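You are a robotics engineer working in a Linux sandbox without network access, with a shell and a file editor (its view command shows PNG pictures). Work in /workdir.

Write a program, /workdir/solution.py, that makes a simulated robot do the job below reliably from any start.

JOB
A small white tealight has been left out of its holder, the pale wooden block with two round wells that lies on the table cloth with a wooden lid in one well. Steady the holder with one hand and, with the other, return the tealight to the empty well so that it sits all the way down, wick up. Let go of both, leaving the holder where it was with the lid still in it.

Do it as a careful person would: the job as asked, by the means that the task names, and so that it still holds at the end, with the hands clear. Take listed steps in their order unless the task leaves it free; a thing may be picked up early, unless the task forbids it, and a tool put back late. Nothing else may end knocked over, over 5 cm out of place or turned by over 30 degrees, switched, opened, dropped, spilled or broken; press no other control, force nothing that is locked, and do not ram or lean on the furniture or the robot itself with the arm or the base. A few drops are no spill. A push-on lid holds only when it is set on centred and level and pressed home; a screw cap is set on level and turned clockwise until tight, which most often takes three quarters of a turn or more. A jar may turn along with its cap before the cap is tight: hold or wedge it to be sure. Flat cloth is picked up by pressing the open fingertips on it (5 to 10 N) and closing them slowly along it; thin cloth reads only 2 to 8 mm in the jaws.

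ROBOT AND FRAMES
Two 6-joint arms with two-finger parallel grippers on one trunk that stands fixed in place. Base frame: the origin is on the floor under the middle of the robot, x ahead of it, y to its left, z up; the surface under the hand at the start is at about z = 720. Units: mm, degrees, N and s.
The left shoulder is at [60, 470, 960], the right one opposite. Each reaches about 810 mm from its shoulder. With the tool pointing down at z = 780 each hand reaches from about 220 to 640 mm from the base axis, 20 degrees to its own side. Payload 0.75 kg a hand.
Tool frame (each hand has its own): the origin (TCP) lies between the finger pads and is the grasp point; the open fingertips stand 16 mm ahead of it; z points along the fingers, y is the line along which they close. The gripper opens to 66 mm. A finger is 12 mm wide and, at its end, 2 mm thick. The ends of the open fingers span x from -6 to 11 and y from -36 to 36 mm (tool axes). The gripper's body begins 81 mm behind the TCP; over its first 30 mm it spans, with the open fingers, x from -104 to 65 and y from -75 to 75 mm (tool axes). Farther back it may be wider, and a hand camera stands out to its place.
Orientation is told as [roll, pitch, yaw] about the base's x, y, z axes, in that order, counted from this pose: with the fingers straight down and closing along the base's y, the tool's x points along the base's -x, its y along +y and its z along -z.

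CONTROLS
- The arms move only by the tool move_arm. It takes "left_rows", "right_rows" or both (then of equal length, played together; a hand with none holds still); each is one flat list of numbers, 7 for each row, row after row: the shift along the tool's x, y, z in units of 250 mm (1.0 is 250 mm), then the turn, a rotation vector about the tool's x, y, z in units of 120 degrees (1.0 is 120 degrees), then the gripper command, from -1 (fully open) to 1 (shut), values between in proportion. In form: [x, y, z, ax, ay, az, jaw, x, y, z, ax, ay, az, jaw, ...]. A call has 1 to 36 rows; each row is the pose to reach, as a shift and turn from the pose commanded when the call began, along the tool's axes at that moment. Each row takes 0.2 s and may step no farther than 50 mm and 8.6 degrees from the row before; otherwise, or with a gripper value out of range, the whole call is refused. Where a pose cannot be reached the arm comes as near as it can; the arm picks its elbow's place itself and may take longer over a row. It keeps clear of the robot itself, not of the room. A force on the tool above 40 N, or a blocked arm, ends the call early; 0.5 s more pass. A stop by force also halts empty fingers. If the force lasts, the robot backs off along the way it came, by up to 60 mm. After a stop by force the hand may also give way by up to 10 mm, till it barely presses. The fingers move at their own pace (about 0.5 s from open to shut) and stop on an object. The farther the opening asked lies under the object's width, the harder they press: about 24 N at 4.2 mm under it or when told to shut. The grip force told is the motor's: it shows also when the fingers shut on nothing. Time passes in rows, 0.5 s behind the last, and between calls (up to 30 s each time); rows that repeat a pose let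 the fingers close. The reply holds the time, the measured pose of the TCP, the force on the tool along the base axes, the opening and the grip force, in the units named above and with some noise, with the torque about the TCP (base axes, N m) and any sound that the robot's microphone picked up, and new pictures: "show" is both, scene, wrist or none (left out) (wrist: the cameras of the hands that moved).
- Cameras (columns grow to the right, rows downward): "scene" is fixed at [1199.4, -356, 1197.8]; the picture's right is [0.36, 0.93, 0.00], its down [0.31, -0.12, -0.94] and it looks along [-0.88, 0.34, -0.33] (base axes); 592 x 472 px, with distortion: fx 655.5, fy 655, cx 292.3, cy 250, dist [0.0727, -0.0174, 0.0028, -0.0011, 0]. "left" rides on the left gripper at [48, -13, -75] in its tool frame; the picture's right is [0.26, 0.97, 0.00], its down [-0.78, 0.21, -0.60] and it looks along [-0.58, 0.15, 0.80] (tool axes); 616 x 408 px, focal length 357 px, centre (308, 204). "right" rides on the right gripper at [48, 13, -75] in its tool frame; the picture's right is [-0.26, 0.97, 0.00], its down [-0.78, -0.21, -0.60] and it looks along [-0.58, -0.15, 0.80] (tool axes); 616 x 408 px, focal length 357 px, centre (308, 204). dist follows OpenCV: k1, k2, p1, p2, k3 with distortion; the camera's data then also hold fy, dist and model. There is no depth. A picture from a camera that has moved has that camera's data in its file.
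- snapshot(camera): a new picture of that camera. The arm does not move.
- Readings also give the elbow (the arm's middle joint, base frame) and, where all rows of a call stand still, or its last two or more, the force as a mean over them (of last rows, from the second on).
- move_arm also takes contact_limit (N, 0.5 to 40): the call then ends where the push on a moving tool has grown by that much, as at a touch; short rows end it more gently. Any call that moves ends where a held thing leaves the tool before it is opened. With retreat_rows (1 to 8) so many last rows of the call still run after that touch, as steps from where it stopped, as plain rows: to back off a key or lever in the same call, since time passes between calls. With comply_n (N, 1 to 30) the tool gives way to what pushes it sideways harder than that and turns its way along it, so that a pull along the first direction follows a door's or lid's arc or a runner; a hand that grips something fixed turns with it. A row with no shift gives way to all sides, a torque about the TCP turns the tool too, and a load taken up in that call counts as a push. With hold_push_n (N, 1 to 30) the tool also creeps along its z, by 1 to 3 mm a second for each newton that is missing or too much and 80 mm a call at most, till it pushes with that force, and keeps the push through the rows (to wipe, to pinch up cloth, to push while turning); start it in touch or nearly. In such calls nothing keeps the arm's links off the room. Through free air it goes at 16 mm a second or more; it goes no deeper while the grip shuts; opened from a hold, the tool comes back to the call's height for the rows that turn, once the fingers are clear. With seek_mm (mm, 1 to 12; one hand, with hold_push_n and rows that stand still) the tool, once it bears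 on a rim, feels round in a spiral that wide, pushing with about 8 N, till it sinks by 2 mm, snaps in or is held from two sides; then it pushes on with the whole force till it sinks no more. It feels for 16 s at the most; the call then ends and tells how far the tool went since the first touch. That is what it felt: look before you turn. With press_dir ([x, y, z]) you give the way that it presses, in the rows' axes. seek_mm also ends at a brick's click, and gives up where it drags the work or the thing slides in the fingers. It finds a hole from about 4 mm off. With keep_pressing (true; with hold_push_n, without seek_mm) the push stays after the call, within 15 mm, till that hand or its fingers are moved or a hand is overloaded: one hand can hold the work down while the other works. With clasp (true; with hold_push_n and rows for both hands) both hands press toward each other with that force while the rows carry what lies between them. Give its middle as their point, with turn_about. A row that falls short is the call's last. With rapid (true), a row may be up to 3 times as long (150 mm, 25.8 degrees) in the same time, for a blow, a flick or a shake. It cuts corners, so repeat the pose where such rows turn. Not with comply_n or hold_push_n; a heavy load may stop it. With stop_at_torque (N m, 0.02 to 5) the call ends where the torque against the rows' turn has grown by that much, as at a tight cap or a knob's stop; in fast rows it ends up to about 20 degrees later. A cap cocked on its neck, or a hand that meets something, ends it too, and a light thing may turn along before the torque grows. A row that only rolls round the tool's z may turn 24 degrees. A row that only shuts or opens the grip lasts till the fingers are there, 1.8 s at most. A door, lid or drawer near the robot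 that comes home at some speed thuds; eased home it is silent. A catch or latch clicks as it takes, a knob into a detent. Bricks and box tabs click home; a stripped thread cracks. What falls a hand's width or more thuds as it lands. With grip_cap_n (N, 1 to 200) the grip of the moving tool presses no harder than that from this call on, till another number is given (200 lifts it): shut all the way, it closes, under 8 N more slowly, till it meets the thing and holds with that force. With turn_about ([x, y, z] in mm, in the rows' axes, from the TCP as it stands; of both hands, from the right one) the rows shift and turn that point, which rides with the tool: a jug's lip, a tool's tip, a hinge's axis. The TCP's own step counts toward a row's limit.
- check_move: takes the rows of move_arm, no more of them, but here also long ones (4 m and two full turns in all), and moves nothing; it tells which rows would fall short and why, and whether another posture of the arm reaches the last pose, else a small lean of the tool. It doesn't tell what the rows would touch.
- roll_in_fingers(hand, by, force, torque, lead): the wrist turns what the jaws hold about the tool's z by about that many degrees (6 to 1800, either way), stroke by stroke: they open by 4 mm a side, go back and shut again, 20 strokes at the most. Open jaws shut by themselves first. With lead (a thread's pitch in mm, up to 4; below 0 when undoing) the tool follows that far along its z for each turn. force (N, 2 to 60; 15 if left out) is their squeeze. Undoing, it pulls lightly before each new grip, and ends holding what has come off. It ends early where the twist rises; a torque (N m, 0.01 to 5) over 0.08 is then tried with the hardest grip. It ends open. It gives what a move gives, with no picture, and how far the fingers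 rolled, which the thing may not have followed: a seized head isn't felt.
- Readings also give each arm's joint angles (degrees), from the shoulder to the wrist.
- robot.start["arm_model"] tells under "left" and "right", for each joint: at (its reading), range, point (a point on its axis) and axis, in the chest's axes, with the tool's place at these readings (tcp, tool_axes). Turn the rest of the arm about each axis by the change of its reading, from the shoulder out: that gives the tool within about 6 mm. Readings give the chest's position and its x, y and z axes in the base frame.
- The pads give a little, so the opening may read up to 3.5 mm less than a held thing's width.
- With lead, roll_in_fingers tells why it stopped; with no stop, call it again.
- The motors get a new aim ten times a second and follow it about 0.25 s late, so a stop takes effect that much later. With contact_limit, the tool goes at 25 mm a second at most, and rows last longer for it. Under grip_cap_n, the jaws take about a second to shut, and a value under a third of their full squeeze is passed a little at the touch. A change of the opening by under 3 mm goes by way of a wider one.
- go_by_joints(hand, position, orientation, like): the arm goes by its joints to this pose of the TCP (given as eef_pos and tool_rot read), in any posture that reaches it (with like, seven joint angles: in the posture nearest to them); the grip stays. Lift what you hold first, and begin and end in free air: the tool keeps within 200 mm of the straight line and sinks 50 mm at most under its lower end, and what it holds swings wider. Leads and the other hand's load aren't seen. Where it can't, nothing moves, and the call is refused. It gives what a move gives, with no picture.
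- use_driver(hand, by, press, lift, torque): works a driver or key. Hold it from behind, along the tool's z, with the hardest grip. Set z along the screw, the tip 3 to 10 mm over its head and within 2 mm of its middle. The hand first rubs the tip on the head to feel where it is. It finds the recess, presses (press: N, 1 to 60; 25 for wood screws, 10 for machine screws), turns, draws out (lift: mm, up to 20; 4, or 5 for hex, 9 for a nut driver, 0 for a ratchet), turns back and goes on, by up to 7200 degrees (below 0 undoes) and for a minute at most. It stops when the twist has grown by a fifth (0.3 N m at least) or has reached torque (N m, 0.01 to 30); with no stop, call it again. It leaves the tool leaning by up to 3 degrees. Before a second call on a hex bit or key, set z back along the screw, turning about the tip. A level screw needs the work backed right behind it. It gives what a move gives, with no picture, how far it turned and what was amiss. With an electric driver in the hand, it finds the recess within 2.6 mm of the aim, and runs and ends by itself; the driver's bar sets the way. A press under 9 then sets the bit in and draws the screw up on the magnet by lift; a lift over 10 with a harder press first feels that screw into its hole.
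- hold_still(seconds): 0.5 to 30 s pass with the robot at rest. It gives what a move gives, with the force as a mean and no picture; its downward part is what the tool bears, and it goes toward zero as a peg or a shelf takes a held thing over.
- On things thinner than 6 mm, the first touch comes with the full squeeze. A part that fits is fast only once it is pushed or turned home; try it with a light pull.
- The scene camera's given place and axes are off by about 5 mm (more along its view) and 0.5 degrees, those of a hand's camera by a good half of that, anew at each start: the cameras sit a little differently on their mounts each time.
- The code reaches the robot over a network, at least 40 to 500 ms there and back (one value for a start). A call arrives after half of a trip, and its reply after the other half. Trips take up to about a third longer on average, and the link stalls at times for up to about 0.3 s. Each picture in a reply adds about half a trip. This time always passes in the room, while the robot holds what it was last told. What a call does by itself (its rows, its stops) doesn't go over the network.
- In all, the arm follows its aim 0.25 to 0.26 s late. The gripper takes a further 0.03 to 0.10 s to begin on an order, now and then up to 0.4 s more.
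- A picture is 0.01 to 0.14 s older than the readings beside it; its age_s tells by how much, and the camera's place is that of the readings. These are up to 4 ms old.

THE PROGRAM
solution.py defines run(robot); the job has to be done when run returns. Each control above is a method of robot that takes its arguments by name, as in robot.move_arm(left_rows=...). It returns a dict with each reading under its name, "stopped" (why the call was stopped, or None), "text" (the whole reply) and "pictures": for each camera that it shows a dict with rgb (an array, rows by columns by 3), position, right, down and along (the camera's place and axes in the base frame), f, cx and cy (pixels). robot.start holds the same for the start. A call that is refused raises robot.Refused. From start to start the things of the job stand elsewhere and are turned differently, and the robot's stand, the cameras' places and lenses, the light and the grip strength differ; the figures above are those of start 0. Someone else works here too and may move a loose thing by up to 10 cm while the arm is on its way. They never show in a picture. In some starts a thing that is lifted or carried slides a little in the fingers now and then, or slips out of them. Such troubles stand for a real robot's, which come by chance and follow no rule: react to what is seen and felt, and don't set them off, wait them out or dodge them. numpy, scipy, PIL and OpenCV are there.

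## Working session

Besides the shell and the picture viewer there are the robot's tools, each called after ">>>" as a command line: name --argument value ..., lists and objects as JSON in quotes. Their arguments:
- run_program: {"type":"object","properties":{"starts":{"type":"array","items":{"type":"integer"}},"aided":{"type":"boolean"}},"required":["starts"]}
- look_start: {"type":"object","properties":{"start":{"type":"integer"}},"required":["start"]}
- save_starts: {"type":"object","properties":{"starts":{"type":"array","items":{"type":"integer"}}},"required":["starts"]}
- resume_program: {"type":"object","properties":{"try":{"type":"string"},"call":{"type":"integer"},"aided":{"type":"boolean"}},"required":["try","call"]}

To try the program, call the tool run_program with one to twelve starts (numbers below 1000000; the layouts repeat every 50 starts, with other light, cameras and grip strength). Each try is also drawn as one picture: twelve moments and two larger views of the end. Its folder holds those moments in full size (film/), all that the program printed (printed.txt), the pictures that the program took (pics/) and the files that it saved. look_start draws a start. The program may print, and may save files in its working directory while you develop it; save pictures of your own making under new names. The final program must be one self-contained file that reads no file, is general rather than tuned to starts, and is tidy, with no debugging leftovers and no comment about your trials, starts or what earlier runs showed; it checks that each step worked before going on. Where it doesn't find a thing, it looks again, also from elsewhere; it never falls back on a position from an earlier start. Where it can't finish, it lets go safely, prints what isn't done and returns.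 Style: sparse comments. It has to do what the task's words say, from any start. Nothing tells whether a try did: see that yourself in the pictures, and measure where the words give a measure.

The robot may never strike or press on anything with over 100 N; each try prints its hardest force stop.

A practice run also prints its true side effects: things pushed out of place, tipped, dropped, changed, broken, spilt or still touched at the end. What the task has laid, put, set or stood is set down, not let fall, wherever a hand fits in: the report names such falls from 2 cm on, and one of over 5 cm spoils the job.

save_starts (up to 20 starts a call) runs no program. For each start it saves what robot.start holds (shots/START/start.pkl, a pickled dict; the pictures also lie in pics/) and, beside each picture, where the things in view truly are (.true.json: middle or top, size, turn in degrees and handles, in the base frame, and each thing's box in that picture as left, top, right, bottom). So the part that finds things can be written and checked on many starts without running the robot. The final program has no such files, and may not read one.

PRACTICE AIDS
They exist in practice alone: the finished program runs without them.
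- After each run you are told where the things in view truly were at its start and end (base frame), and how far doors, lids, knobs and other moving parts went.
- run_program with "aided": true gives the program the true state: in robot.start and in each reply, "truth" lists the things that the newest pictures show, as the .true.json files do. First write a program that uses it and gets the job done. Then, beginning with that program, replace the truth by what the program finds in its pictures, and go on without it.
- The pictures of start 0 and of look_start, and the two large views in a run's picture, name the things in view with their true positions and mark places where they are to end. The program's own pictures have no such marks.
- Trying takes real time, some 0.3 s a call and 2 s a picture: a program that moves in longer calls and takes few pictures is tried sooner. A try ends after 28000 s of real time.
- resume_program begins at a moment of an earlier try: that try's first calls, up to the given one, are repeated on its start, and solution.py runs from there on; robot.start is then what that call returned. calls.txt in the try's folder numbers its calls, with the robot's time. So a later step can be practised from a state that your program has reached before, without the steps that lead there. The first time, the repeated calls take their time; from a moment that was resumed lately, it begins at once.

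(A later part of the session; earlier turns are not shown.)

```bash
cd /workdir && ls && ls dev && wc -l dev/see.py dev/act.py && cat dev/see.py
```

```text
dev
lst.py
pics
runs
shots
solution.py
start0
V.py
a2.py
act.py
act_011.py
act_012.py
act_014.py
act_017.py
arm.py
base.py
cal.py
e1.py
e2.py
e3.py
feet.sh
fingcal.py
hand.sh
ins.py
jl.py
kin.py
mont.py
pic.py
rev.py
see.py
t1.py
t2.py
t3.py
t4.py
t5.py
t6.py
t7.py
t8.py
t9.py
t_fing.py
tools.py
vis.py
vis2.py
wrap.py
x1.py
x2.py
x3.py
x4.py
x5.py
  448 dev/see.py
  661 dev/act.py
 1109 total
import copy
import itertools
from collections import namedtuple
from functools import partial

import cv2
import numpy as np
from scipy.ndimage import gaussian_filter1d
from scipy.spatial.transform import Rotation

TABLE_Z = 720.0
BLOCK = np.array([92.0, 45.0, 33.8])
BLOCK_ROUND = 1.0
WELL_R, WELL_X, WELL_DEPTH = 20.0, 22.0, 18.0
CUP_R, CUP_H, WAX_DROP, WICK_H = 19.0, 16.0, 2.0, 5.0
EX, EY, UP = np.eye(3)
LIGHT, WARM, BLUE = 0, 1, 2
SEARCH_X, SEARCH_Y = np.arange(200, 720, 1.5), np.arange(-300, 330, 1.5)

# A pose, the share of the visible edges that agree with it, and the share of the edges that are visible.
Fit = namedtuple('Fit', 'R t support seen', defaults=(0.0, 0.0))


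def unit(v):
    return v / (np.linalg.norm(v, axis=-1, keepdims=True) + 1e-12)


def turn(rotvec_deg):
    return Rotation.from_rotvec(rotvec_deg, degrees=True).as_matrix()


def turn_of(R):
    return Rotation.from_matrix(R).as_rotvec(degrees=True)


def sample(image, uv):
    """Bilinear samples of a float image at points of any shape (..., 2)."""
    flat = uv.reshape(-1, 2).astype(np.float32)
    grid = np.resize(flat, (len(flat) // 1024 + 1, 1024, 2))
    out = cv2.remap(image, grid, None, cv2.INTER_LINEAR, borderMode=cv2.BORDER_REPLICATE)
    return out.reshape(-1)[:len(flat)].reshape(uv.shape[:-1])


class View:
    """A picture and its camera, with colours taken relative to the cloth."""

    def __init__(self, pic, mount=None):
        self.C = np.array(pic['position'], float)
        self.R = Rotation.from_matrix(np.array([pic['right'], pic['down'], pic['along']], float).T).as_matrix()
        if mount is not None:
            self.C, self.R = self.C + self.R @ mount[0], self.R @ mount[1]
        self.f = np.array([pic['f'], pic.get('fy') or pic['f']], float)
        self.c = np.array([pic['cx'], pic['cy']]) - 0.5
        self.dist = pic.get('dist')
        rgb = cv2.GaussianBlur(np.asarray(pic['rgb'], np.float32), (0, 0), 0.6)
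        self.size = np.array(rgb.shape[1::-1])
        rgb /= self.cloth_colour(rgb)
        self.light = rgb @ np.float32([0.3, 0.55, 0.15])
        self.warm = (rgb[..., 0] + rgb[..., 1]) / 2 - rgb[..., 2]
        self.red = rgb[..., 0] - rgb[..., 1]
        self.channels = [self.light, 1.5 * self.warm, np.ascontiguousarray(rgb[..., 2])]
        dark = (self.light < 0.36) & (cv2.blur(self.warm, (3, 3)) < 0.18 * self.light + 0.01)
        dark = cv2.morphologyEx(dark.astype(np.uint8), cv2.MORPH_OPEN, np.ones((7, 7), np.uint8))
        self.hidden = cv2.dilate(dark, np.ones((5, 5), np.uint8)).astype(np.float32)

    def cloth_colour(self, rgb):
        u, v = np.meshgrid(np.arange(2, self.size[0], 5), np.arange(2, self.size[1], 5))
        P = self.on_plane(np.stack([u, v], -1).astype(float), TABLE_Z)
        near = (abs(P[..., 0] - 480) < 230) & (abs(P[..., 1]) < 280)
        px = rgb[v, u][near] if near.sum() > 150 else rgb[v, u].reshape(-1, 3)
        return np.maximum(np.median(px[px[:, 2] >= np.percentile(px[:, 2], 65)], 0), 20)

    def depth(self, P):
        return (P - self.C) @ self.R[:, 2]

    def project(self, P):
        q = (P - self.C) @ self.R
        xy = q[..., :2] / np.maximum(q[..., 2:], 1.0)
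        if self.dist is not None:
            k1, k2, p1, p2, k3 = self.dist
            x, y = xy[..., 0], xy[..., 1]
            r2 = np.minimum(x * x + y * y, 1.5)
            xy = xy * (1 + r2 * (k1 + r2 * (k2 + r2 * k3)))[..., None] + np.stack(
                [2 * p1 * x * y + p2 * (r2 + 2 * x * x), p1 * (r2 + 2 * y * y) + 2 * p2 * x * y], -1)
        return xy * self.f + self.c

    def on_plane(self, uv, z):
        xy = (uv - self.c) / self.f
        if self.dist is not None:
            xy = xy / (1 + self.dist[0] * (xy ** 2).sum(-1, keepdims=True))
        ray = np.concatenate([xy, np.ones_like(xy[..., :1])], -1) @ self.R.T
        return self.C + ray * ((z - self.C[2]) / np.minimum(ray[..., 2:], -1e-3))

    def without(self, outline):
        """The same view with the convex hull of some points masked out."""
        other = copy.copy(self)
        other.hidden = self.hidden.copy()
        hull = cv2.convexHull(np.round(np.clip(self.project(outline), -2000, 2000)).astype(np.int32))
        cv2.fillConvexPoly(other.hidden, hull, 1)
        cv2.polylines(other.hidden, [hull], True, 1, 5)
        return other

    def sees(self, uv):
        inside = ((uv > 2) & (uv < self.size - 3)).all(-1)
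        return inside & (sample(self.hidden, uv) < 0.5)


def edge(points, along, outward, channel, sign, weight=1.0, pad=0.0):
    """Rows of a model's edge: point, tangent, outward way, channel, sign of the step, weight, rounding."""
    n = len(points)
    return np.c_[points, np.broadcast_to(along, (n, 3)), np.broadcast_to(outward, (n, 3)),
                 np.tile([channel, sign, weight, pad], (n, 1))]


def arc(centre, radius, angles, channel, sign, weight=1.0):
    out = np.c_[np.cos(angles), np.sin(angles), np.zeros(len(angles))]
    return edge(centre + radius * out, np.cross(UP, out), out, channel, sign, weight)


def holder_edges(eye):
    """Origin in the middle of the top face, x along the block."""
    angles = np.linspace(0, 2 * np.pi, 48, endpoint=False)
    parts = [arc(s * WELL_X * EX, WELL_R, angles, LIGHT, 1) for s in (-1, 1) if unit(eye)[2] > 0.15]
    middle, half = -UP * BLOCK[2] / 2, BLOCK / 2 - BLOCK_ROUND
    axes = np.eye(3)
    for k in range(3):
        i, j = (k + 1) % 3, (k + 2) % 3
        for si in (-1, 1):
            for sj in (-1, 1):
                rel = eye - middle
                if (si * rel[i] > half[i]) == (sj * rel[j] > half[j]):
                    continue
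                at = middle + si * half[i] * axes[i] + sj * half[j] * axes[j]
                steps = np.linspace(-1, 1, round(BLOCK[k] / 4))[:, None] * (half[k] - 2.5)
                weight = 0.4 if at[2] < -BLOCK[2] + 2 else 0.7
                parts.append(edge(at + steps * axes[k], axes[k], si * axes[i] + sj * axes[j],
                                  WARM, -1, weight, BLOCK_ROUND))
    return np.vstack(parts)


def place_edges(view, E, R, t):
    P = E[:, :3] @ R.T + t
    uv = view.project(P)
    along = view.project(P + 0.5 * E[:, 3:6] @ R.T) - uv
    out = view.project(P + 0.5 * E[:, 6:9] @ R.T) - uv
    normal = unit(np.c_[-along[:, 1], along[:, 0]])
    normal *= np.where((normal * out).sum(1) < 0, -1, 1)[:, None]
    pad = E[:, 12] * view.f[0] / np.maximum(view.depth(P), 1)
    return P, uv + pad[:, None] * normal, normal


def match_edges(view, E, uv, normal, reach):
    """Offset along each normal to the nearest strong step of the right sign, and its strength."""
    steps = np.arange(-reach - 2, reach + 2.01, 0.5)
    side = np.c_[-normal[:, 1], normal[:, 0]]
    grid = (uv[:, None, None] + steps[None, :, None, None] * normal[:, None, None]
            + np.array([-1.2, 0, 1.2])[None, None, :, None] * side[:, None, None])
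    profile = np.choose(E[:, 9, None].astype(int), [sample(image, grid).mean(2) for image in view.channels])
    slope = np.zeros_like(profile)
    slope[:, 2:-2] = (profile[:, 4:] + profile[:, 3:-1] - profile[:, 1:-3] - profile[:, :-4]) / 3
    slope = np.where(E[:, 10, None] == 0, gaussian_filter1d(abs(slope), 2.0, axis=1), slope * E[:, 10, None])
    slope[sample(view.hidden, grid[:, :, 1]) > 0.5] = 0
    peak = np.zeros_like(slope, bool)
    peak[:, 3:-3] = (slope[:, 3:-3] >= slope[:, 2:-4]) & (slope[:, 3:-3] > slope[:, 4:-2])
    merit = np.where(peak, np.sqrt(np.maximum(slope, 0)) * np.exp(-0.5 * (steps / (reach + 1)) ** 2), 0)
    best = np.clip(merit.argmax(1), 1, len(steps) - 2)
    rows = np.arange(len(best))
    a, b, c = slope[rows, best - 1], slope[rows, best], slope[rows, best + 1]
    offset = steps[best] + 0.5 * np.clip(0.5 * (a - c) / np.minimum(a - 2 * b + c, -1e-6), -1, 1)
    return offset, np.where(merit.max(1) > 0, b, 0)


def slide_edges(view, E, uv, normal, reach):
    """The shift in the picture at which the model's edges meet most steps."""
    blur = max(1.0, reach / 14)
    k = np.arange(-reach, reach + 0.1, blur)
    shifts = np.stack(np.meshgrid(k, k), -1).reshape(-1, 2)
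    total = np.zeros(len(shifts))
    for channel, image in enumerate(view.channels):
        use = E[:, 9] == channel
        if use.any():
            image = cv2.GaussianBlur(image, (0, 0), blur)
            at, n = uv[use] + shifts[:, None], normal[use] * blur
            step = (sample(image, at + n) - sample(image, at - n)) * view.sees(at)
            step = np.where(E[use, 10] == 0, abs(step) / 2, step * E[use, 10])
            total += np.tanh(step / 0.08) @ E[use, 11]
    return shifts[np.argmax(total - 0.1 * total.max() * (shifts ** 2).sum(1) / reach ** 2)]


def fit_model(view, model, R, t, stiff, slide=0, reaches=(6, 4, 3, 2, 2)):
    """Fits a pose to the picture's edges; stiff is the 6 x 6 weight that holds it to the guess."""
    R0, t0 = R, t
    if slide:
        E = model(R.T @ (view.C - t))
        P, uv, normal = place_edges(view, E, R, t)
        t = t + view.R[:, :2] @ (slide_edges(view, E, uv, normal, slide) / view.f) * view.depth(t)
    for reach in reaches:
        E = model(R.T @ (view.C - t))
        P, uv, normal = place_edges(view, E, R, t)
        visible = view.sees(uv)
        offset, strength = match_edges(view, E, uv, normal, reach)
        weight = E[:, 11] * visible * np.clip((strength - 0.006) / 0.025, 0, 1)
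        J = np.stack([((view.project(P + 0.1 * a) - view.project(P)) * normal).sum(1) * 10 for a in np.eye(3)], 1)
        J = np.c_[J, np.radians(np.cross(P - t, J))]
        drift = np.r_[t - t0, turn_of(R @ R0.T)]
        step = np.zeros(6)
        for scale in np.array([1.0, 0.6, 0.4, 0.3]) * reach:
            w = weight / (1 + ((offset - J @ step) / scale) ** 2) ** 2
            A = J.T @ (J * w[:, None]) + stiff
            step = np.linalg.solve(A, J.T @ (w * offset) - stiff @ drift)
        R, t = turn(step[3:]) @ R, t + step[:3]
    agree = (abs(offset - J @ step) < 1.0) * weight
    return Fit(R, t, agree.sum() / max((E[:, 11] * visible).sum(), 1), visible.mean())


def best_of(fits):
    return max(fits, key=lambda fit: fit.support)


def stiffness(shift, tilt, spin):
    shift = np.broadcast_to(shift, 3)
    return np.diag(1 / np.array([*shift, tilt, tilt, spin], float) ** 2)


def finger_edges(eye):
    """The outline of the open fingers' ends in the tool frame."""
    parts = []
    for s in (-1, 1):
        back, front = np.array([-0.95, 32.7 * s, 15.75]), np.array([8.4, 32.9 * s, 16.25])
        k = np.linspace(2, 38, 12)[:, None]
        way = np.array([-0.36, 0.1 * s, -1])
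        parts.append(edge(back + k * way, way, -EX, LIGHT, 1))
        parts.append(edge(np.linspace(back, front, 10)[1:-1], EX, UP, LIGHT, 1, 1.5))
        way = np.array([0.21, 0.4 * s, -1])
        parts.append(edge(front + [0, 1.55 * s, 0] + 0.9 * k * way, way, EX, LIGHT, 1))
    return np.vstack(parts)


def fit_mount(pic, p, R):
    """The hand camera's place and axes in the tool frame, from where it sees the open fingers."""
    view = View(pic)
    view.hidden[:] = 0
    view.channels[LIGHT] = np.log(view.light + 0.08) / 2
    fits = []
    for nearer in (0, -5, 5):
        t = p + nearer * view.R[:, 2]
        fits.append(fit_model(view, finger_edges, R, t, stiffness(4, 0.4, 0.4), slide=36, reaches=(8, 6, 4, 3, 2, 2)))
    fit = best_of(fits)
    back = R @ fit.R.T
    return view.R.T @ (p + back @ (view.C - fit.t) - view.C), view.R.T @ back @ view.R, fit.support


def cup_edges(eye):
    """Origin in the middle of the tealight's rim, z along the wick."""
    facing = np.arctan2(eye[1], eye[0])
    graze = np.arccos(min(CUP_R / max(np.hypot(*eye[:2]), 1e-6), 1))
    close = np.linalg.norm(eye) < 135
    near = facing + np.linspace(-1, 1, 26) * max(graze - 0.1, 0.05)
    far = facing + np.pi + np.linspace(-1, 1, 30) * (np.pi - graze - 0.15)
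    parts = [arc(0, CUP_R, far, LIGHT, 0 if close else 1)]
    if not close:
        back = facing + np.pi + np.linspace(-1, 1, 24) * (np.pi - graze - 0.55)
        parts.append(arc(-WAX_DROP * UP, CUP_R - 0.3, back, LIGHT, -1))
    if graze > 0.4:
        parts.append(arc(0, CUP_R - 0.3, near, LIGHT, 0) if close else arc(0, CUP_R, near, LIGHT, -1, 0.6))
        parts.append(arc(-CUP_H * UP, CUP_R, near, BLUE, 0 if close else -1, 0.7))
        for a in (facing - graze, facing + graze):
            out = np.array([np.cos(a), np.sin(a), 0])
            wall = CUP_R * out - np.linspace(5, CUP_H - 1.5, 5)[:, None] * UP
            parts.append(edge(wall, UP, out, BLUE, 0 if close else -1, 0.5))
    return np.vstack(parts)


def cup_outline(fit):
    ring = arc(0, CUP_R, np.linspace(0, 2 * np.pi, 32), LIGHT, 0)[:, :3]
    return np.vstack([ring, ring - CUP_H * UP]) @ fit.R.T + fit.t


def wick_contrast(view, fit):
    """How much darker than the wax the wick is, and how far from white the wax is."""
    g = np.mgrid[-14:14.1:1, -14:14.1:1].reshape(2, -1).T
    g = g[np.hypot(*g.T) < 14]
    wax = view.project(np.c_[g, np.full(len(g), -WAX_DROP)] @ fit.R.T + fit.t)
    wax = wax[view.sees(wax)]
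    if len(wax) < 100:
        return 0.0, 1.0
    level = np.median(sample(view.light, wax))
    stem = view.project(fit.t + (np.linspace(1.5, WICK_H - 1, 4) - WAX_DROP)[:, None] * fit.R[:, 2])
    scale = view.f[0] / view.depth(fit.t)
    shifts = np.mgrid[-2.5:2.6:0.25, -2.5:2.6:0.25].reshape(2, -1).T * scale
    at = stem + shifts[:, None]
    wick = np.where(view.sees(at), sample(view.light, at), level).mean(1).min()
    tint = np.hypot(np.median(sample(view.warm, wax)), np.median(sample(view.red, wax)))
    return 1 - wick / level, max(tint / level, 0.7 - level)


def top_view(view, image, z):
    x, y = np.meshgrid(SEARCH_X, SEARCH_Y, indexing='ij')
    P = np.stack([x, y, np.full_like(x, z)], -1)
    uv = view.project(P)
    return sample(image, uv), view.sees(uv) & (view.depth(P) > 40)


def ring_peaks(response, z, count):
    peaks = np.argwhere((response == cv2.dilate(response, np.ones((13, 13), np.uint8))) & (response > 0))
    peaks = peaks[np.argsort(-response[tuple(peaks.T)])][:count]
    return [np.array([SEARCH_X[i], SEARCH_Y[j], z]) for i, j in peaks]


def ring_kernel(radius, width):
    x, y = np.meshgrid(*[np.arange(-18, 19) * 1.5] * 2, indexing='ij')
    r = np.hypot(x, y) + 1e-6
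    ring = np.exp(-0.5 * ((r - radius) / width) ** 2)
    return (ring / ring.sum()).astype(np.float32), (x / r).astype(np.float32), (y / r).astype(np.float32)


def loose(view):
    """How freely a thing on the table may seem to lie in this camera."""
    return stiffness((40, 40, 3), 0.7, 20) if view.dist is not None else stiffness((40, 40, 15), 4, 20)


def search_holder(view):
    z = TABLE_Z + BLOCK[2]
    light, valid = top_view(view, view.light, z)
    warm, _ = top_view(view, view.warm, z)
    gx, gy = np.gradient(cv2.GaussianBlur(light, (0, 0), 1))
    norm = valid * (warm > 0.06) / (np.hypot(gx, gy) + 0.02)
    ring, cx, cy = ring_kernel(WELL_R, 2.0)
    wells = cv2.filter2D(gx * norm, -1, ring * cx) + cv2.filter2D(gy * norm, -1, ring * cy)
    best = None
    for well in ring_peaks(wells, z, 4):
        angles = np.radians(np.arange(0, 360, 5))
        ways = np.c_[np.cos(angles), np.sin(angles), 0 * angles]
        others = (well + 2 * WELL_X * ways)[:, :2] - [SEARCH_X[0], SEARCH_Y[0]]
        k = np.argmax(sample(wells, others[:, ::-1] / 1.5))
        fit = fit_model(view, holder_edges, turn(np.degrees(angles[k]) * UP), well + WELL_X * ways[k], loose(view),
                        reaches=(9, 7, 5, 4, 3, 2, 2))
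        if fit.support > 0.75 and fit.seen > 0.65 and (best is None or fit.support * fit.seen > best.support * best.seen):
            best = fit
    return best


def empty_side(view, fit):
    """Positive where the well at +x is the empty one: its far wall stays dark all the way down."""
    eye = fit.R.T @ (view.C - fit.t)
    levels = []
    for s in (1, -1):
        g = np.mgrid[-17:17.1:1, -17:17.1:1].reshape(2, -1).T
        g = g[np.hypot(*g.T) < 17]
        lid = np.c_[g + [s * WELL_X, 0], np.full(len(g), -8.0)]
        mouth = lid + (eye - lid) * (8 / (eye[2] + 8))
        uv = view.project(lid[np.hypot(mouth[:, 0] - s * WELL_X, mouth[:, 1]) < WELL_R - 2] @ fit.R.T + fit.t)
        uv = uv[view.sees(uv)] if len(uv) else uv
        if len(uv) < 40:
            return 0.0
        levels.append(np.mean(sample(view.light + 2 * view.red, uv)))
    return levels[1] - levels[0]


def cup_quality(view, fit):
    wick, tint = wick_contrast(view, fit)
    need = min(0.07 * view.f[0] / view.depth(fit.t), 0.2)
    return fit.support * min(wick / need, 1) * (tint < 0.13) * (fit.seen > 0.6)


def search_cup(view, ground=TABLE_Z):
    z = ground + CUP_H
    light, valid = top_view(view, view.light, z - 1)
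    colour, _ = top_view(view, cv2.blur(np.hypot(view.warm, view.red), (3, 3)), z - 1)
    valid = cv2.erode((valid & (colour < 0.12) & (cv2.blur(light, (5, 5)) > 0.5)).astype(np.uint8), np.ones((3, 3)))
    detail = cv2.GaussianBlur(light, (0, 0), 0.6) - cv2.GaussianBlur(light, (0, 0), 1.6)
    detail = np.tanh((detail / 0.03) ** 2) * valid
    response = cv2.filter2D(detail, -1, ring_kernel(CUP_R - 0.5, 1.8)[0] - 0.7 * ring_kernel(12, 1.5)[0]
                            + 0.15 * ring_kernel(0, 2.5)[0])
    best, quality = None, 0.5
    for t in ring_peaks(response, z, 6):
        scale = view.f[0] / view.depth(t)
        fit = fit_model(view, cup_edges, np.eye(3), t, loose(view), slide=max(5, 5 * scale), reaches=(5, 4, 3, 2, 2))
        if cup_quality(view, fit) > quality:
            best, quality = fit, cup_quality(view, fit)
    return best


def holder_distance(fit, points):
    """Distance of points from the block; below zero inside it."""
    beyond = abs((points - fit.t) @ fit.R + BLOCK[2] / 2 * UP) - BLOCK / 2
    return np.linalg.norm(np.maximum(beyond, 0), axis=-1) + np.minimum(beyond.max(-1), 0)


def well_of(holder):
    return holder.t + WELL_X * holder.R[:, 0]


def sunk_cup_edges(eye):
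    far = np.arctan2(eye[1], eye[0]) + np.pi + np.linspace(-2, 2, 40)
    return arc(0, CUP_R, far, BLUE, -1)


def is_bare(view, holder):
    """Whether the holder's top shows as wood all round the wells."""
    g = np.mgrid[-44:44.1:1, -20.5:20.6:1].reshape(2, -1).T
    g = g[np.hypot(abs(g[:, 0]) - WELL_X, g[:, 1]) > WELL_R + 1.2]
    uv = view.project(np.c_[g, np.zeros(len(g))] @ holder.R.T + holder.t)
    pale = sample(view.warm, uv) < 0.1 * sample(view.light, uv)
    return (pale & view.sees(uv)).mean() < 0.015


def is_seated(view, holder):
    """Whether a tealight stands wick up on the floor of the well."""
    up = holder.R[:, 2]
    seat = well_of(holder) - (WELL_DEPTH - CUP_H) * up
    fit = fit_model(view, sunk_cup_edges, holder.R, seat, stiffness((1, 1, 6), 2, 20), reaches=(10, 7, 5, 3, 2, 2))
    return bool(is_bare(view, holder) and cup_quality(view, fit) > 0.5 and (fit.t - seat) @ up < 2.5)


def tin_edges(eye):
    """The tealight's outline in any pose and against any ground; origin in its middle."""
    facing = np.arctan2(eye[1], eye[0])
    graze = np.arccos(min(CUP_R / max(np.hypot(*eye[:2]), 1e-6), 1))
    angles = np.linspace(-np.pi, np.pi, 48, endpoint=False)
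    parts = []
    for s in (-1, 1):
        shown = angles if s * eye[2] > CUP_H / 2 else angles[abs(angles) < graze]
        parts.append(arc(s * CUP_H / 2 * UP, CUP_R, facing + shown, BLUE, 0))
        out = np.array([np.cos(facing + s * graze), np.sin(facing + s * graze), 0])
        if graze > 0.4:
            parts.append(edge(CUP_R * out + np.linspace(-6, 6, 6)[:, None] * UP, UP, out, BLUE, 0))
    return np.vstack(parts)


def search_cocked(view, holder):
    """A tealight that is caught aslant in the well's mouth; origin in its middle."""
    up = holder.R[:, 2]
    blue = cv2.GaussianBlur(view.channels[BLUE], (0, 0), 2)
    guesses = []
    for tilt, way, height in itertools.product(range(10, 71, 10), np.radians(range(0, 360, 15)), (2.5, -2)):
        R, t = holder.R @ turn(tilt * np.array([np.cos(way), np.sin(way), 0])), well_of(holder) + height * up

        def model(eye, R=R, t=t):
            E = tin_edges(eye)
            return E[(E[:, :3] @ R.T + t - holder.t) @ up > 0.5]

        _, uv, normal = place_edges(view, model(R.T @ (view.C - t)), R, t)
        step = abs(sample(blue, uv + 2.5 * normal) - sample(blue, uv - 2.5 * normal))
        guesses.append(((np.tanh(step / 0.1) * view.sees(uv)).sum() / (len(uv) + 20), model, R, t))
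    guesses.sort(key=lambda guess: -guess[0])
    fit = best_of(fit_model(view, *guess[1:], stiffness(1.5, 6, 6), reaches=(7, 5, 3, 2, 2)) for guess in guesses[:10])
    return fit if fit.support > 0.45 else None
```

```bash
cd /workdir && sed -n 1,520p dev/act.py
```

```text
DOWN = np.diag([-1.0, 1.0, -1.0])
JOINTS = [0, 1, 3, 4, 5, 6]
PLAY = np.array([0.13, 1.25, 0.35, 0.12, 0.22, 0.08])  # half of each joint's friction dead band, degrees
REST = np.array([0, 0.2, 0, 0, 0, 0])  # aims within the dead band, bearing down a little
OPEN, SQUEEZE = 66.0, 22.0
MOST_TRIES = 14
HAND_LENGTH, MOST_ROLL = 200.0, 120.0
# Shoulder to wrist: the more an arm is stretched, the more its joints' friction reads as a collision.
EASY_REACH, LONG_REACH, FULL_REACH = 547.0, 572.0, 595.0
TIP = np.array([8.4, 0, 16.25])  # the fingertips' lower corner in the tool frame
EYE = np.array([48.0, 0, -75])
HOLDER_GRIP, HOLDER_TILT = np.array([-27.0, 0, -20]), 54.0
CUP_GRIP = np.array([-3.0, 0, -8.5])
LEAST_TILT, MOST_TILT = 31.0, 45.0  # any steeper, and the hands meet; any flatter, and the well is hard to see
# The tealight's foot on its way to the well (outward, sideways, up): slanted, so that no joint turns back.
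GLIDE = ((-8, 4, 16), (-5, 2.2, 10), (-2.6, 0.8, 5.5), (-1, 0, 2))

# A direct grip also serves for the well; any other only for moving the tealight to a handier place.
Grip = namedtuple('Grip', 'cost arm direct tilt swing opening')


def lean(tilt):
    """Tool axes with the fingers tilted from straight down toward +x, closing level."""
    return turn(-tilt * EY) @ DOWN


def angle_between(a, b):
    return np.degrees(np.arccos(np.clip(a @ b, -1, 1)))


def eased(length, least):
    """Shares of a way of so many full steps; they shrink toward its end, lest the arm overshoot."""
    left, shares = length, []
    while left > least:
        left -= np.clip(left / 2, least, 1)
        shares.append(1 - left / length)
    return shares + [1.0]


def room_to_trunk(p, R):
    """How far the gripper stays from the trunk's beam, which is set back above the table."""
    return p[0] - 72 * R[0, 2] - np.interp(p[2], (745, 810), (258, 236))


def hand_outline(opening):
    k = np.arange(0, 61, 4.0)[:, None]
    fingers = [[x, s * (opening / 2 + y), TIP[2]] + k * [dx, s * dy, -1]
               for s in (-1, 1) for x, dx in ((-1, -0.36), (TIP[0], 0.21)) for y, dy in ((0, 0.1), (1.6, 0.4))]
    body = np.linspace([65, -75, -81], [65, 75, -81], 11)
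    camera = np.linspace([62, -34, -64], [62, 34, -64], 5)
    return np.vstack(fingers), np.vstack([body, camera])


class Arm:
    """One arm: its readings, kinematics and the slack that friction leaves in its joints."""

    def __init__(self, name, start):
        self.name = name
        model, chest = start['arm_model'][name], np.array(start['chest position'], float)
        self.zero = np.array(model['at'])[JOINTS]
        self.points = np.array(model['point'])[JOINTS] + chest
        self.axes = unit(np.array(model['axis'])[JOINTS])
        self.tcp = np.array(model['tcp']) + chest
        self.tool = Rotation.from_matrix(np.array(model['tool_axes']).T).as_matrix()
        self.shoulder = self.points[1]
        self.slack = np.zeros(6)
        self.opening = OPEN
        self.mount = None
        self.q = self.zero
        self.read(start)
        self.home = self.p, self.R

    def read(self, reply, moved=False):
        self.p = np.array(reply[self.name + '_eef_pos'], float)
        self.R = Rotation.from_euler('xyz', reply[self.name + '_tool_rot'], degrees=True).as_matrix() @ DOWN
        q = np.array(reply[self.name + '_joint angles'], float)[JOINTS]
        if not moved:
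            self.slack = np.clip(self.slack - (q - self.q), -PLAY, PLAY)
        self.q = q
        self.width = reply[self.name + '_gripper_width']

    def kinematics(self, q):
        """The tool's place and axes at these joint angles, and their Jacobian."""
        R, t, axes, points = np.eye(3), np.zeros(3), [], []
        for axis, point, angle in zip(self.axes, self.points, q - self.zero):
            axes.append(R @ axis)
            points.append(R @ point + t)
            step = turn(axis * angle)
            t, R = t + R @ (point - step @ point), R @ step
        p = R @ self.tcp + t
        return p, R @ self.tool, np.vstack([np.radians(np.cross(axes, p - np.array(points))).T, np.transpose(axes)])

    def jacobian(self, q):
        return self.kinematics(q)[2]

    def posture(self, goal, goal_axes):
        """Joint angles for a pose; of the wrist's two ways to it, one that keeps the forearm off its stops."""
        q, hold = self.q, np.diag([0, 0, 0, 2e-4, 0, 0])
        for _ in range(40):
            p, R, J = self.kinematics(q)
            miss = np.r_[goal - p, turn_of(goal_axes @ R.T)]
            dq = np.linalg.solve(J.T @ J + hold + 1e-3 * np.eye(6), J.T @ miss + hold @ (self.q - q))
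            q = q + dq / max(abs(dq).max() / 15, 1)
            if abs(dq).max() < 0.01:
                break
        if abs(q[3]) > MOST_ROLL:
            q = q + [0, 0, 0, 180, -2 * q[4], 180]
        return (q + 180) % 360 - 180

    def outward(self, point):
        return unit((point - self.shoulder) * [1, 1, 0])

    def aim(self, point, axis, axis_in_tool, swing=0.0):
        """Tool axes that lay an axis of the tool along a given one, the fingers pointing away from the shoulder."""
        way = turn(swing * UP) @ self.outward(point)
        along, up = axis @ way, axis[2]
        tilt = np.arccos(np.clip(-axis_in_tool[2] / np.hypot(along, up), -1, 1)) - np.arctan2(along, up)
        fingers = np.sin(tilt) * way - np.cos(tilt) * UP
        return Rotation.align_vectors([axis, fingers], [axis_in_tool, UP])[0].as_matrix()

    def stretch(self, p, R):
        return np.linalg.norm(p - HAND_LENGTH * R[:, 2] - self.shoulder)

    def lookout(self, point, back, up):
        """A pose behind and above a point from which the hand's camera sees it."""
        poses = []
        for swing in np.sign(self.shoulder[1]) * np.array([0, -20, -40, -60]):
            p = point - back * turn(swing * UP) @ self.outward(point) + up * UP
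            poses += [(p, self.aim(point, UP, lean(tilt)[2], swing)) for tilt in np.arange(LEAST_TILT, 56, 2)]
        return min(poses, key=lambda pose: max(self.stretch(*pose) - EASY_REACH, -room_to_trunk(*pose), 0))

    def path_to(self, goal, goal_axes, step):
        """Steps on a straight line, the wrist's joints turning evenly: place, axes, Jacobian and joint rates."""
        q, (p0, R0, J) = self.q, self.kinematics(self.q)
        excess = max(self.stretch(goal, goal_axes) - FULL_REACH, 0)
        shift = goal - self.p - excess * unit(goal - HAND_LENGTH * goal_axes[:, 2] - self.shoulder)
        spin = goal_axes @ self.R.T
        twist = (self.posture(p0 + shift, spin @ R0) - q)[3:]
        length = max(np.linalg.norm(shift) / step, np.linalg.norm(turn_of(spin)) / 5.5, abs(twist).max() / 15)
        done = 0.0
        for share in eased(length, min(2 / step, 1)):
            before, q = q, np.r_[q[:3], self.q[3:] + share * twist]
            for _ in range(4):
                p, R, J = self.kinematics(q)
                q[:3] += np.clip(np.linalg.lstsq(J[:3, :3], p0 + share * shift - p, rcond=1e-3)[0], -15, 15)
            yield self.p + share * shift, R @ R0.T @ self.R, J, (q - before) / (share - done)
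            done = share

    def rows_to(self, goal, goal_axes, step):
        """Rows for that path; each joint's aim leads it by its dead band."""
        def commanded(p, R, J):
            lead = J @ self.slack
            return p + lead[:3], turn(lead[3:]) @ R

        here = self.p, self.R, self.jacobian(self.q)
        (p0, R0), poses = commanded(*here), []
        for p, R, J, rates in self.path_to(goal, goal_axes, step):
            levers = np.maximum(np.linalg.norm(J[:3], axis=0), 1.2)
            play = PLAY * [1, min(levers[1] / 11, 1.15), 1, 1, 1, 1]
            self.slack = np.where(abs(rates) * levers > 0.35, np.sign(rates) * play, self.slack)
            if not poses:
                poses.append(commanded(*here))
            poses.append(commanded(p, R, J))
        rows = [np.zeros(6)]
        for p, R in poses:
            row = np.r_[R0.T @ (p - p0), turn_of(R0.T @ R)]
            gap = row - rows[-1]
            parts = int(max(np.linalg.norm(gap[:3]) / 48, np.linalg.norm(gap[3:]) / 8.2)) + 1
            rows += list(np.linspace(rows[-1], row, parts + 1)[1:])
        return rows[1:]

    def rows_to_rest(self):
        """Takes the lead off the joints, which would otherwise creep on."""
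        change = self.jacobian(self.q) @ (REST - self.slack)
        self.slack = REST.copy()
        return [np.r_[change[:3] @ self.R, change[3:] @ self.R]] * 3

    def encode(self, rows):
        jaw = np.clip(1 - 2 * self.opening / OPEN, -1, 1)
        return [float(v) for row in rows for v in (*(row[:3] / 250), *(row[3:] / 120), jaw)]


class Setback(Exception):
    """A step did not work out; the job goes on from what is then seen."""


class Job:
    def __init__(self, robot):
        self.robot, self.pictures = robot, dict(robot.start['pictures'])
        self.arms = [Arm(name, robot.start) for name in ('left', 'right')]
        self.picker, self.steadier = self.arms
        self.axis = None  # from the lid's well toward the empty one
        self.holder = self.cup = None  # where each was last seen
        self.holder_by = {}  # each hand sees the holder a little elsewhere
        self.holder_lost, self.steadying = True, False
        self.carrier = self.in_hand = None
        self.table_z = TABLE_Z  # as the carrier reads it
        self.failed_grips = []  # since the last one that held

    # Moving and looking

    def send(self, arm, rows, look=False, **options):
        if look:
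            options['show'] = 'wrist'
        try:
            reply = self.robot.move_arm(**{arm.name + '_rows': arm.encode(rows)}, **options)
        except self.robot.Refused as refusal:
            raise Setback(f'a move of the {arm.name} hand was refused: {refusal}') from refusal
        for each in self.arms:
            each.read(reply, each is arm)
        self.pictures.update(reply['pictures'])
        if reply['stopped']:
            arm.slack[:] = 0
            if 'left the tool' in reply['stopped'] and arm is self.carrier:
                self.lose_cup()
            raise Setback(f'the {arm.name} hand was stopped: {reply["stopped"]}')
        return 'out of reach' not in reply['text']

    def go(self, arm, p, R, step=25.0, look=False):
        for _ in range(4):
            rows = arm.rows_to(p, R, step)
            if self.send(arm, (rows + rows[-1:])[:36], look) and len(rows) <= 36:
                break
            step = min(1.5 * step, 40)
        if np.linalg.norm(arm.p - p) > 45:
            raise Setback(f'the {arm.name} hand does not get where it is sent')

    def rise(self, arm, by, step=10.0):
        """Straight up; a hand that was pressing spends the first of its way on easing off."""
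        goal = arm.p + by * UP
        for _ in range(3):
            self.go(arm, goal, arm.R, step)
            if arm.p[2] > goal[2] - 8:
                break

    def go_home(self, arm):
        if np.linalg.norm(arm.p - arm.home[0]) > 30:
            self.go(arm, *arm.home, step=35)

    def set_jaws(self, arm, opening, look=False):
        arm.opening = opening
        self.send(arm, arm.rows_to_rest(), look, grip_cap_n=SQUEEZE)

    def view(self, arm):
        return View(self.pictures[arm.name], arm.mount)

    def fresh_view(self, camera, mount=None):
        self.pictures.update(self.robot.snapshot(camera=camera)['pictures'])
        return View(self.pictures[camera], mount)

    def calibrate(self):
        for arm in self.arms:
            for _ in range(3):
                shift, rotation, support = fit_mount(self.pictures[arm.name], arm.p, arm.R)
                if support > 0.8:
                    arm.mount = shift, rotation
                    break
                self.go(arm, arm.p - 40 * UP, arm.R, look=True)

    def views_around(self):
        """The scene as it is, then with the hands out of the way, then from either hand at several places."""
        yield self.fresh_view('scene')
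        self.let_go_of_holder()
        for arm in self.arms:
            self.go_home(arm)
        yield self.fresh_view('scene')
        for arm in self.arms:
            side = np.sign(arm.shoulder[1])
            for x, y in ((330, 130), (500, 130), (470, -20), (320, -40)):
                self.go(arm, *arm.lookout(np.array([x, side * y, TABLE_Z]), 90, 150), look=True)
                yield self.view(arm)
            self.go_home(arm)

    def find(self, search, name):
        for view in self.views_around():
            fit = search(view)
            if fit:
                return fit
        raise Setback(f'the {name} is nowhere to be seen')

    def sight(self, arm, point, search):
        for back, up in ((70, 75), (125, 115)):
            self.go(arm, *arm.lookout(point, back, up), look=True)
            fit = search(self.view(arm))
            if fit:
                return fit
        return None

    def close_in(self, arm, fit, grip_pose, follow, offsets, tolerance, name):
        """Brings the open hand to its grip in steps, with a look after each."""
        offsets = offsets + [(0, 0, 0)] * 6
        for offset in offsets:
            p, R, frame = grip_pose(fit)
            self.go(arm, p + frame @ offset, R, step=12, look=True)
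            if offset is not offsets[0] and np.linalg.norm(arm.p - p - frame @ offset) > 9:
                raise Setback(f'something hinders the hand on its way to the {name}')
            before, fit = fit, follow(self.view(arm), fit)
            if fit is None or np.linalg.norm(fit.t - before.t) > (20 if offset is offsets[0] else 7):
                raise Setback(f'the {name} is no longer where it was')
            p, R, frame = grip_pose(fit)
            if not any(offset) and (abs((arm.p - p) @ frame) < tolerance).all():
                return fit
        raise Setback(f'the hand does not get round the {name}')

    # The holder

    def search_holder(self, view):
        """The holder with its x toward the empty well."""
        fit = search_holder(view)
        if fit is None:
            return None
        side = empty_side(view, fit) if self.axis is None else self.axis @ fit.R[:, 0]
        if abs(side) < 0.12:
            return None
        return fit if side > 0 else fit._replace(R=fit.R @ turn(180 * UP))

    def locate_holder(self):
        self.holder = self.find(self.search_holder, 'holder')
        self.holder_lost, self.holder_by = False, {}
        self.cup = self.cup or search_cup(View(self.pictures['scene']))
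        if self.axis is None:
            self.axis = self.holder.R[:, 0]
            self.steadier, self.picker = sorted(self.arms, key=lambda arm: arm.shoulder @ self.axis)

    def steady_holder(self):
        arm = self.steadier

        def grip_pose(fit):
            R = fit.R @ lean(HOLDER_TILT)
            return fit.t + fit.R @ HOLDER_GRIP - R @ TIP, R, fit.R

        def follow(view, fit):
            fit = fit_model(view, holder_edges, fit.R, fit.t, stiffness(5, 1, 1), slide=20)
            return fit if fit.support > 0.5 else None

        arm.opening, self.holder_lost = OPEN, True
        p, R, frame = grip_pose(self.holder)
        self.go(arm, p + frame @ [-80, 0, 70], R, look=True)
        fit = self.search_holder(self.view(arm))
        if fit is None or np.linalg.norm(fit.t - self.holder.t) > 45:
            raise Setback('the holder is not where it was seen')
        fit = self.close_in(arm, fit, grip_pose, follow, [(-42, 0, 38), (-16, 0, 15)], (5, 3, 4), 'holder')
        self.set_jaws(arm, 0)
        if abs(arm.width - BLOCK[1]) > 4:
            raise Setback('the fingers missed the holder')
        self.holder = self.holder_by[arm] = fit
        self.axis, self.holder_lost, self.steadying = fit.R[:, 0], False, True

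    def let_go_of_holder(self):
        arm = self.steadier
        if self.steadying:
            self.steadying = False
            self.set_jaws(arm, OPEN)
            self.go(arm, arm.p - 25 * self.axis + 45 * UP, arm.R, step=10)
            self.go(arm, arm.p - 70 * self.axis + 70 * UP, arm.R)

    def inspect_holder(self):
        """Looks into the well from close by."""
        arm = self.picker
        arm.opening = OPEN
        for known in (self.holder_by.get(arm), None):
            fit = known or self.sight(arm, well_of(self.holder), self.search_holder)
            if fit:
                self.go(arm, *arm.lookout(well_of(fit), 31, 46), look=True)
                view = self.view(arm)
                fit = best_of(fit_model(view, holder_edges, fit.R, fit.t, stiffness(5, 2, 2), slide)
                              for slide in (0, 30))
                if fit.support > 0.45:
                    self.holder_by[arm] = fit
                    return view, fit
        self.holder_lost = not self.steadying
        raise Setback('the well cannot be made out')

    # The tealight

    def cup_grip(self, arm, cup, tilt, swing):
        R = arm.aim(cup.t, cup.R[:, 2], lean(tilt)[2], swing)
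        frame = R @ lean(tilt).T
        return cup.t + frame @ CUP_GRIP - R @ TIP, R, frame

    def grips(self, arm, cup):
        """Every grip of this hand that is in reach, with what speaks against it."""
        holder = self.holder_by[self.picker]
        over_well = Fit(holder.R, well_of(holder) + CUP_H * UP)
        for tilt in (7, 15, 23, *range(31, 54, 2)):
            later = arm.stretch(*self.cup_grip(arm, over_well, tilt, 0)[:2])
            for swing in range(-75, 76, 15):
                p, R, frame = self.cup_grip(arm, cup, tilt, swing)
                stretch = arm.stretch(p, R)
                if stretch > FULL_REACH or room_to_trunk(p, R) < 0:
                    continue
                direct = arm is self.picker and LEAST_TILT <= tilt <= MOST_TILT and max(stretch, later) < LONG_REACH
                sight = holder_distance(holder, np.linspace(cup.t - 10 * frame[:, 0], p + R @ EYE, 20)).min()
                cost = (abs(swing) / 30 + abs(tilt - LEAST_TILT) / 15 + (0 if direct else 3.5) + max(-sight, 0) / 3
                        + max(stretch - EASY_REACH, direct * later - EASY_REACH, 0) / 15
                        + sum(0.5 + 0.7 * (grip.swing == swing) for grip in self.failed_grips if grip.arm is arm))
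                for opening in (58, 48):
                    fingers, body = (holder_distance(holder, part @ R.T + p).min() for part in hand_outline(opening))
                    tight = max(8 - fingers, 0) / 2 + 1.5 * max(2 - fingers, 0) + (58 - opening) / 20
                    if body > 5:
                        yield Grip(cost + tight, arm, direct, tilt, swing, opening)

    def plan_grip(self, cup):
        grips = [grip for arm in self.arms for grip in self.grips(arm, cup)]
        if not grips:
            raise Setback('the tealight is out of reach')
        return min(grips, key=lambda grip: grip.cost)

    def height_of(self, cup):
        """The height above the table of what the tealight stands on."""
        return BLOCK[2] if cup.t[2] > self.holder_by[self.picker].t[2] else 0.0

    def make_way(self, cup, margin):
        """Lets go of the holder where that hand would hinder the other."""
        if (cup.t - well_of(self.holder_by[self.picker])) @ self.axis < -margin:
            self.let_go_of_holder()

    def sight_cup(self, arm):
        cup, self.cup = self.cup, None
        ground = TABLE_Z + self.height_of(cup)
        for _ in range(4):
            self.make_way(cup, 20)
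            guess, cup = cup, self.sight(arm, cup.t, lambda view: search_cup(view, ground))
            if cup is None:
                break
            if np.linalg.norm(cup.t - guess.t) < 40:
                self.cup = cup
                return cup
            self.failed_grips = []
        raise Setback('the tealight is not where it was seen')

    def pick_up(self, cup, grip):
        def follow(view, fit):
            fit = fit_model(view, cup_edges, fit.R, fit.t, stiffness(5, 1, 20), slide=20)
            return fit if cup_quality(view, fit) > 0.5 else None

        arm = grip.arm
        arm.opening = grip.opening
        cup = self.close_in(arm, cup, lambda fit: self.cup_grip(arm, fit, grip.tilt, grip.swing), follow,
                            [(-32, 0, 42), (-12, 0, 20), (-3, 0, 7)], (2.5, 4, 2), 'tealight')
        self.set_jaws(arm, 0, look=True)
        if abs(arm.width - 2 * CUP_R + 1) > 3:
            raise Setback('the fingers missed the tealight')
        self.failed_grips = []
        self.carrier, self.in_hand = arm, Fit(arm.R.T @ cup.R, (cup.t - arm.p) @ arm.R)
        self.table_z = cup.t[2] - CUP_H - self.height_of(cup)
        self.see_in_hand()
        height = arm.p[2] + BLOCK[2] + 16 - self.height_of(cup)
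        for _ in range(3):
            self.go(arm, np.r_[arm.p[:2], height], arm.R, step=10, look=True)
            self.see_in_hand()
            if arm.p[2] > height - 5:
                return
        raise Setback('the tealight does not lift')

    def lose_cup(self):
        self.cup, self.carrier = Fit(np.eye(3), np.r_[self.carrier.p[:2], TABLE_Z + CUP_H]), None

    def see_in_hand(self):
        """Measures anew how the tealight sits in the fingers."""
        arm = self.carrier
        if arm.width < 2 * CUP_R - 8:
            self.lose_cup()
            raise Setback('the tealight has slipped out')
        view, R, t = self.view(arm), arm.R @ self.in_hand.R, arm.p + arm.R @ self.in_hand.t
        cup = fit_model(view, cup_edges, R, t, stiffness(3, 3, 20), slide=8)
        if cup.support < 0.8:
            others = [fit_model(view, cup_edges, turn(pitch * arm.R[:, 1]) @ R, t, stiffness(6, 6, 20), slide=36)
                      for pitch in (0, -12, 12)]
            best = best_of(others)
            cup = best if best.support > cup.support + 0.1 else cup
        if cup.support < 0.5:
            raise Setback('the tealight cannot be made out in the fingers')
        self.in_hand = Fit(arm.R.T @ cup.R, (cup.t - arm.p) @ arm.R)
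        return view, cup

    def carry_pose(self, foot, axis):
        """The hand's pose that puts the tealight's foot at a point and its wick along an axis."""
        arm, axis_in_tool = self.carrier, self.in_hand.R[:, 2]
        R = arm.aim(foot, axis, axis_in_tool)
        if np.linalg.norm(turn_of(R @ arm.R.T)) < 1.3:
            R = arm.R
        return foot - R @ (self.in_hand.t - CUP_H * axis_in_tool), R

    def check_grip(self):
        axis = self.in_hand.R[:, 2]
        below_fingers = (TIP - self.in_hand.t) @ axis + CUP_H
        tilt = np.degrees(np.arctan2(-axis[0], -axis[2]))
        if not (LEAST_TILT - 6 < tilt < MOST_TILT + 6 and abs(axis[1]) < 0.15 and below_fingers > 5):
            raise Setback('the tealight has shifted too far in the fingers')

    def set_down(self):
        """Stands the tealight on the cloth beside the holder."""
        arm = self.carrier
        holder = self.holder_by.get(arm, self.holder)
        up, axis = holder.R[:, 2], self.in_hand.R[:, 2]
        spot = np.r_[(holder.t + 65 * self.axis - 80 * EX)[:2], self.table_z]
        tilt = np.clip(np.degrees(np.arctan2(-axis[0], -axis[2])), LEAST_TILT if self.steadying else 5, 53)
        R = arm.aim(spot, up, lean(tilt)[2])
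        middle = R @ (self.in_hand.t - CUP_H / 2 * axis)
        lowest = (np.vstack([cup_outline(self.in_hand), TIP]) @ R.T @ up).min()
        p = spot - middle + (middle @ up - lowest) * up
        self.go(arm, np.r_[arm.p[:2], max(arm.p[2], self.table_z + BLOCK[2] + 40)], arm.R, step=10)
        for height, step in ((BLOCK[2] + 15, 20), (8, 10), (-1, 3)):
            self.go(arm, p + height * up, R, step=step)
        self.carrier = None
        self.set_jaws(arm, 56)
        self.cup = Fit(np.eye(3), spot + CUP_H * UP)
        self.rise(arm, 70)
        if arm is self.steadier:
            self.go_home(arm)

    def fetch_cup(self):
        """Ends with the tealight in the picker; from an awkward place it is first moved to a handier one."""
        for _ in range(3):
            self.cup = self.cup or self.find(search_cup, 'tealight')
            cup = self.sight_cup(self.picker)
            grip = self.plan_grip(cup)
```

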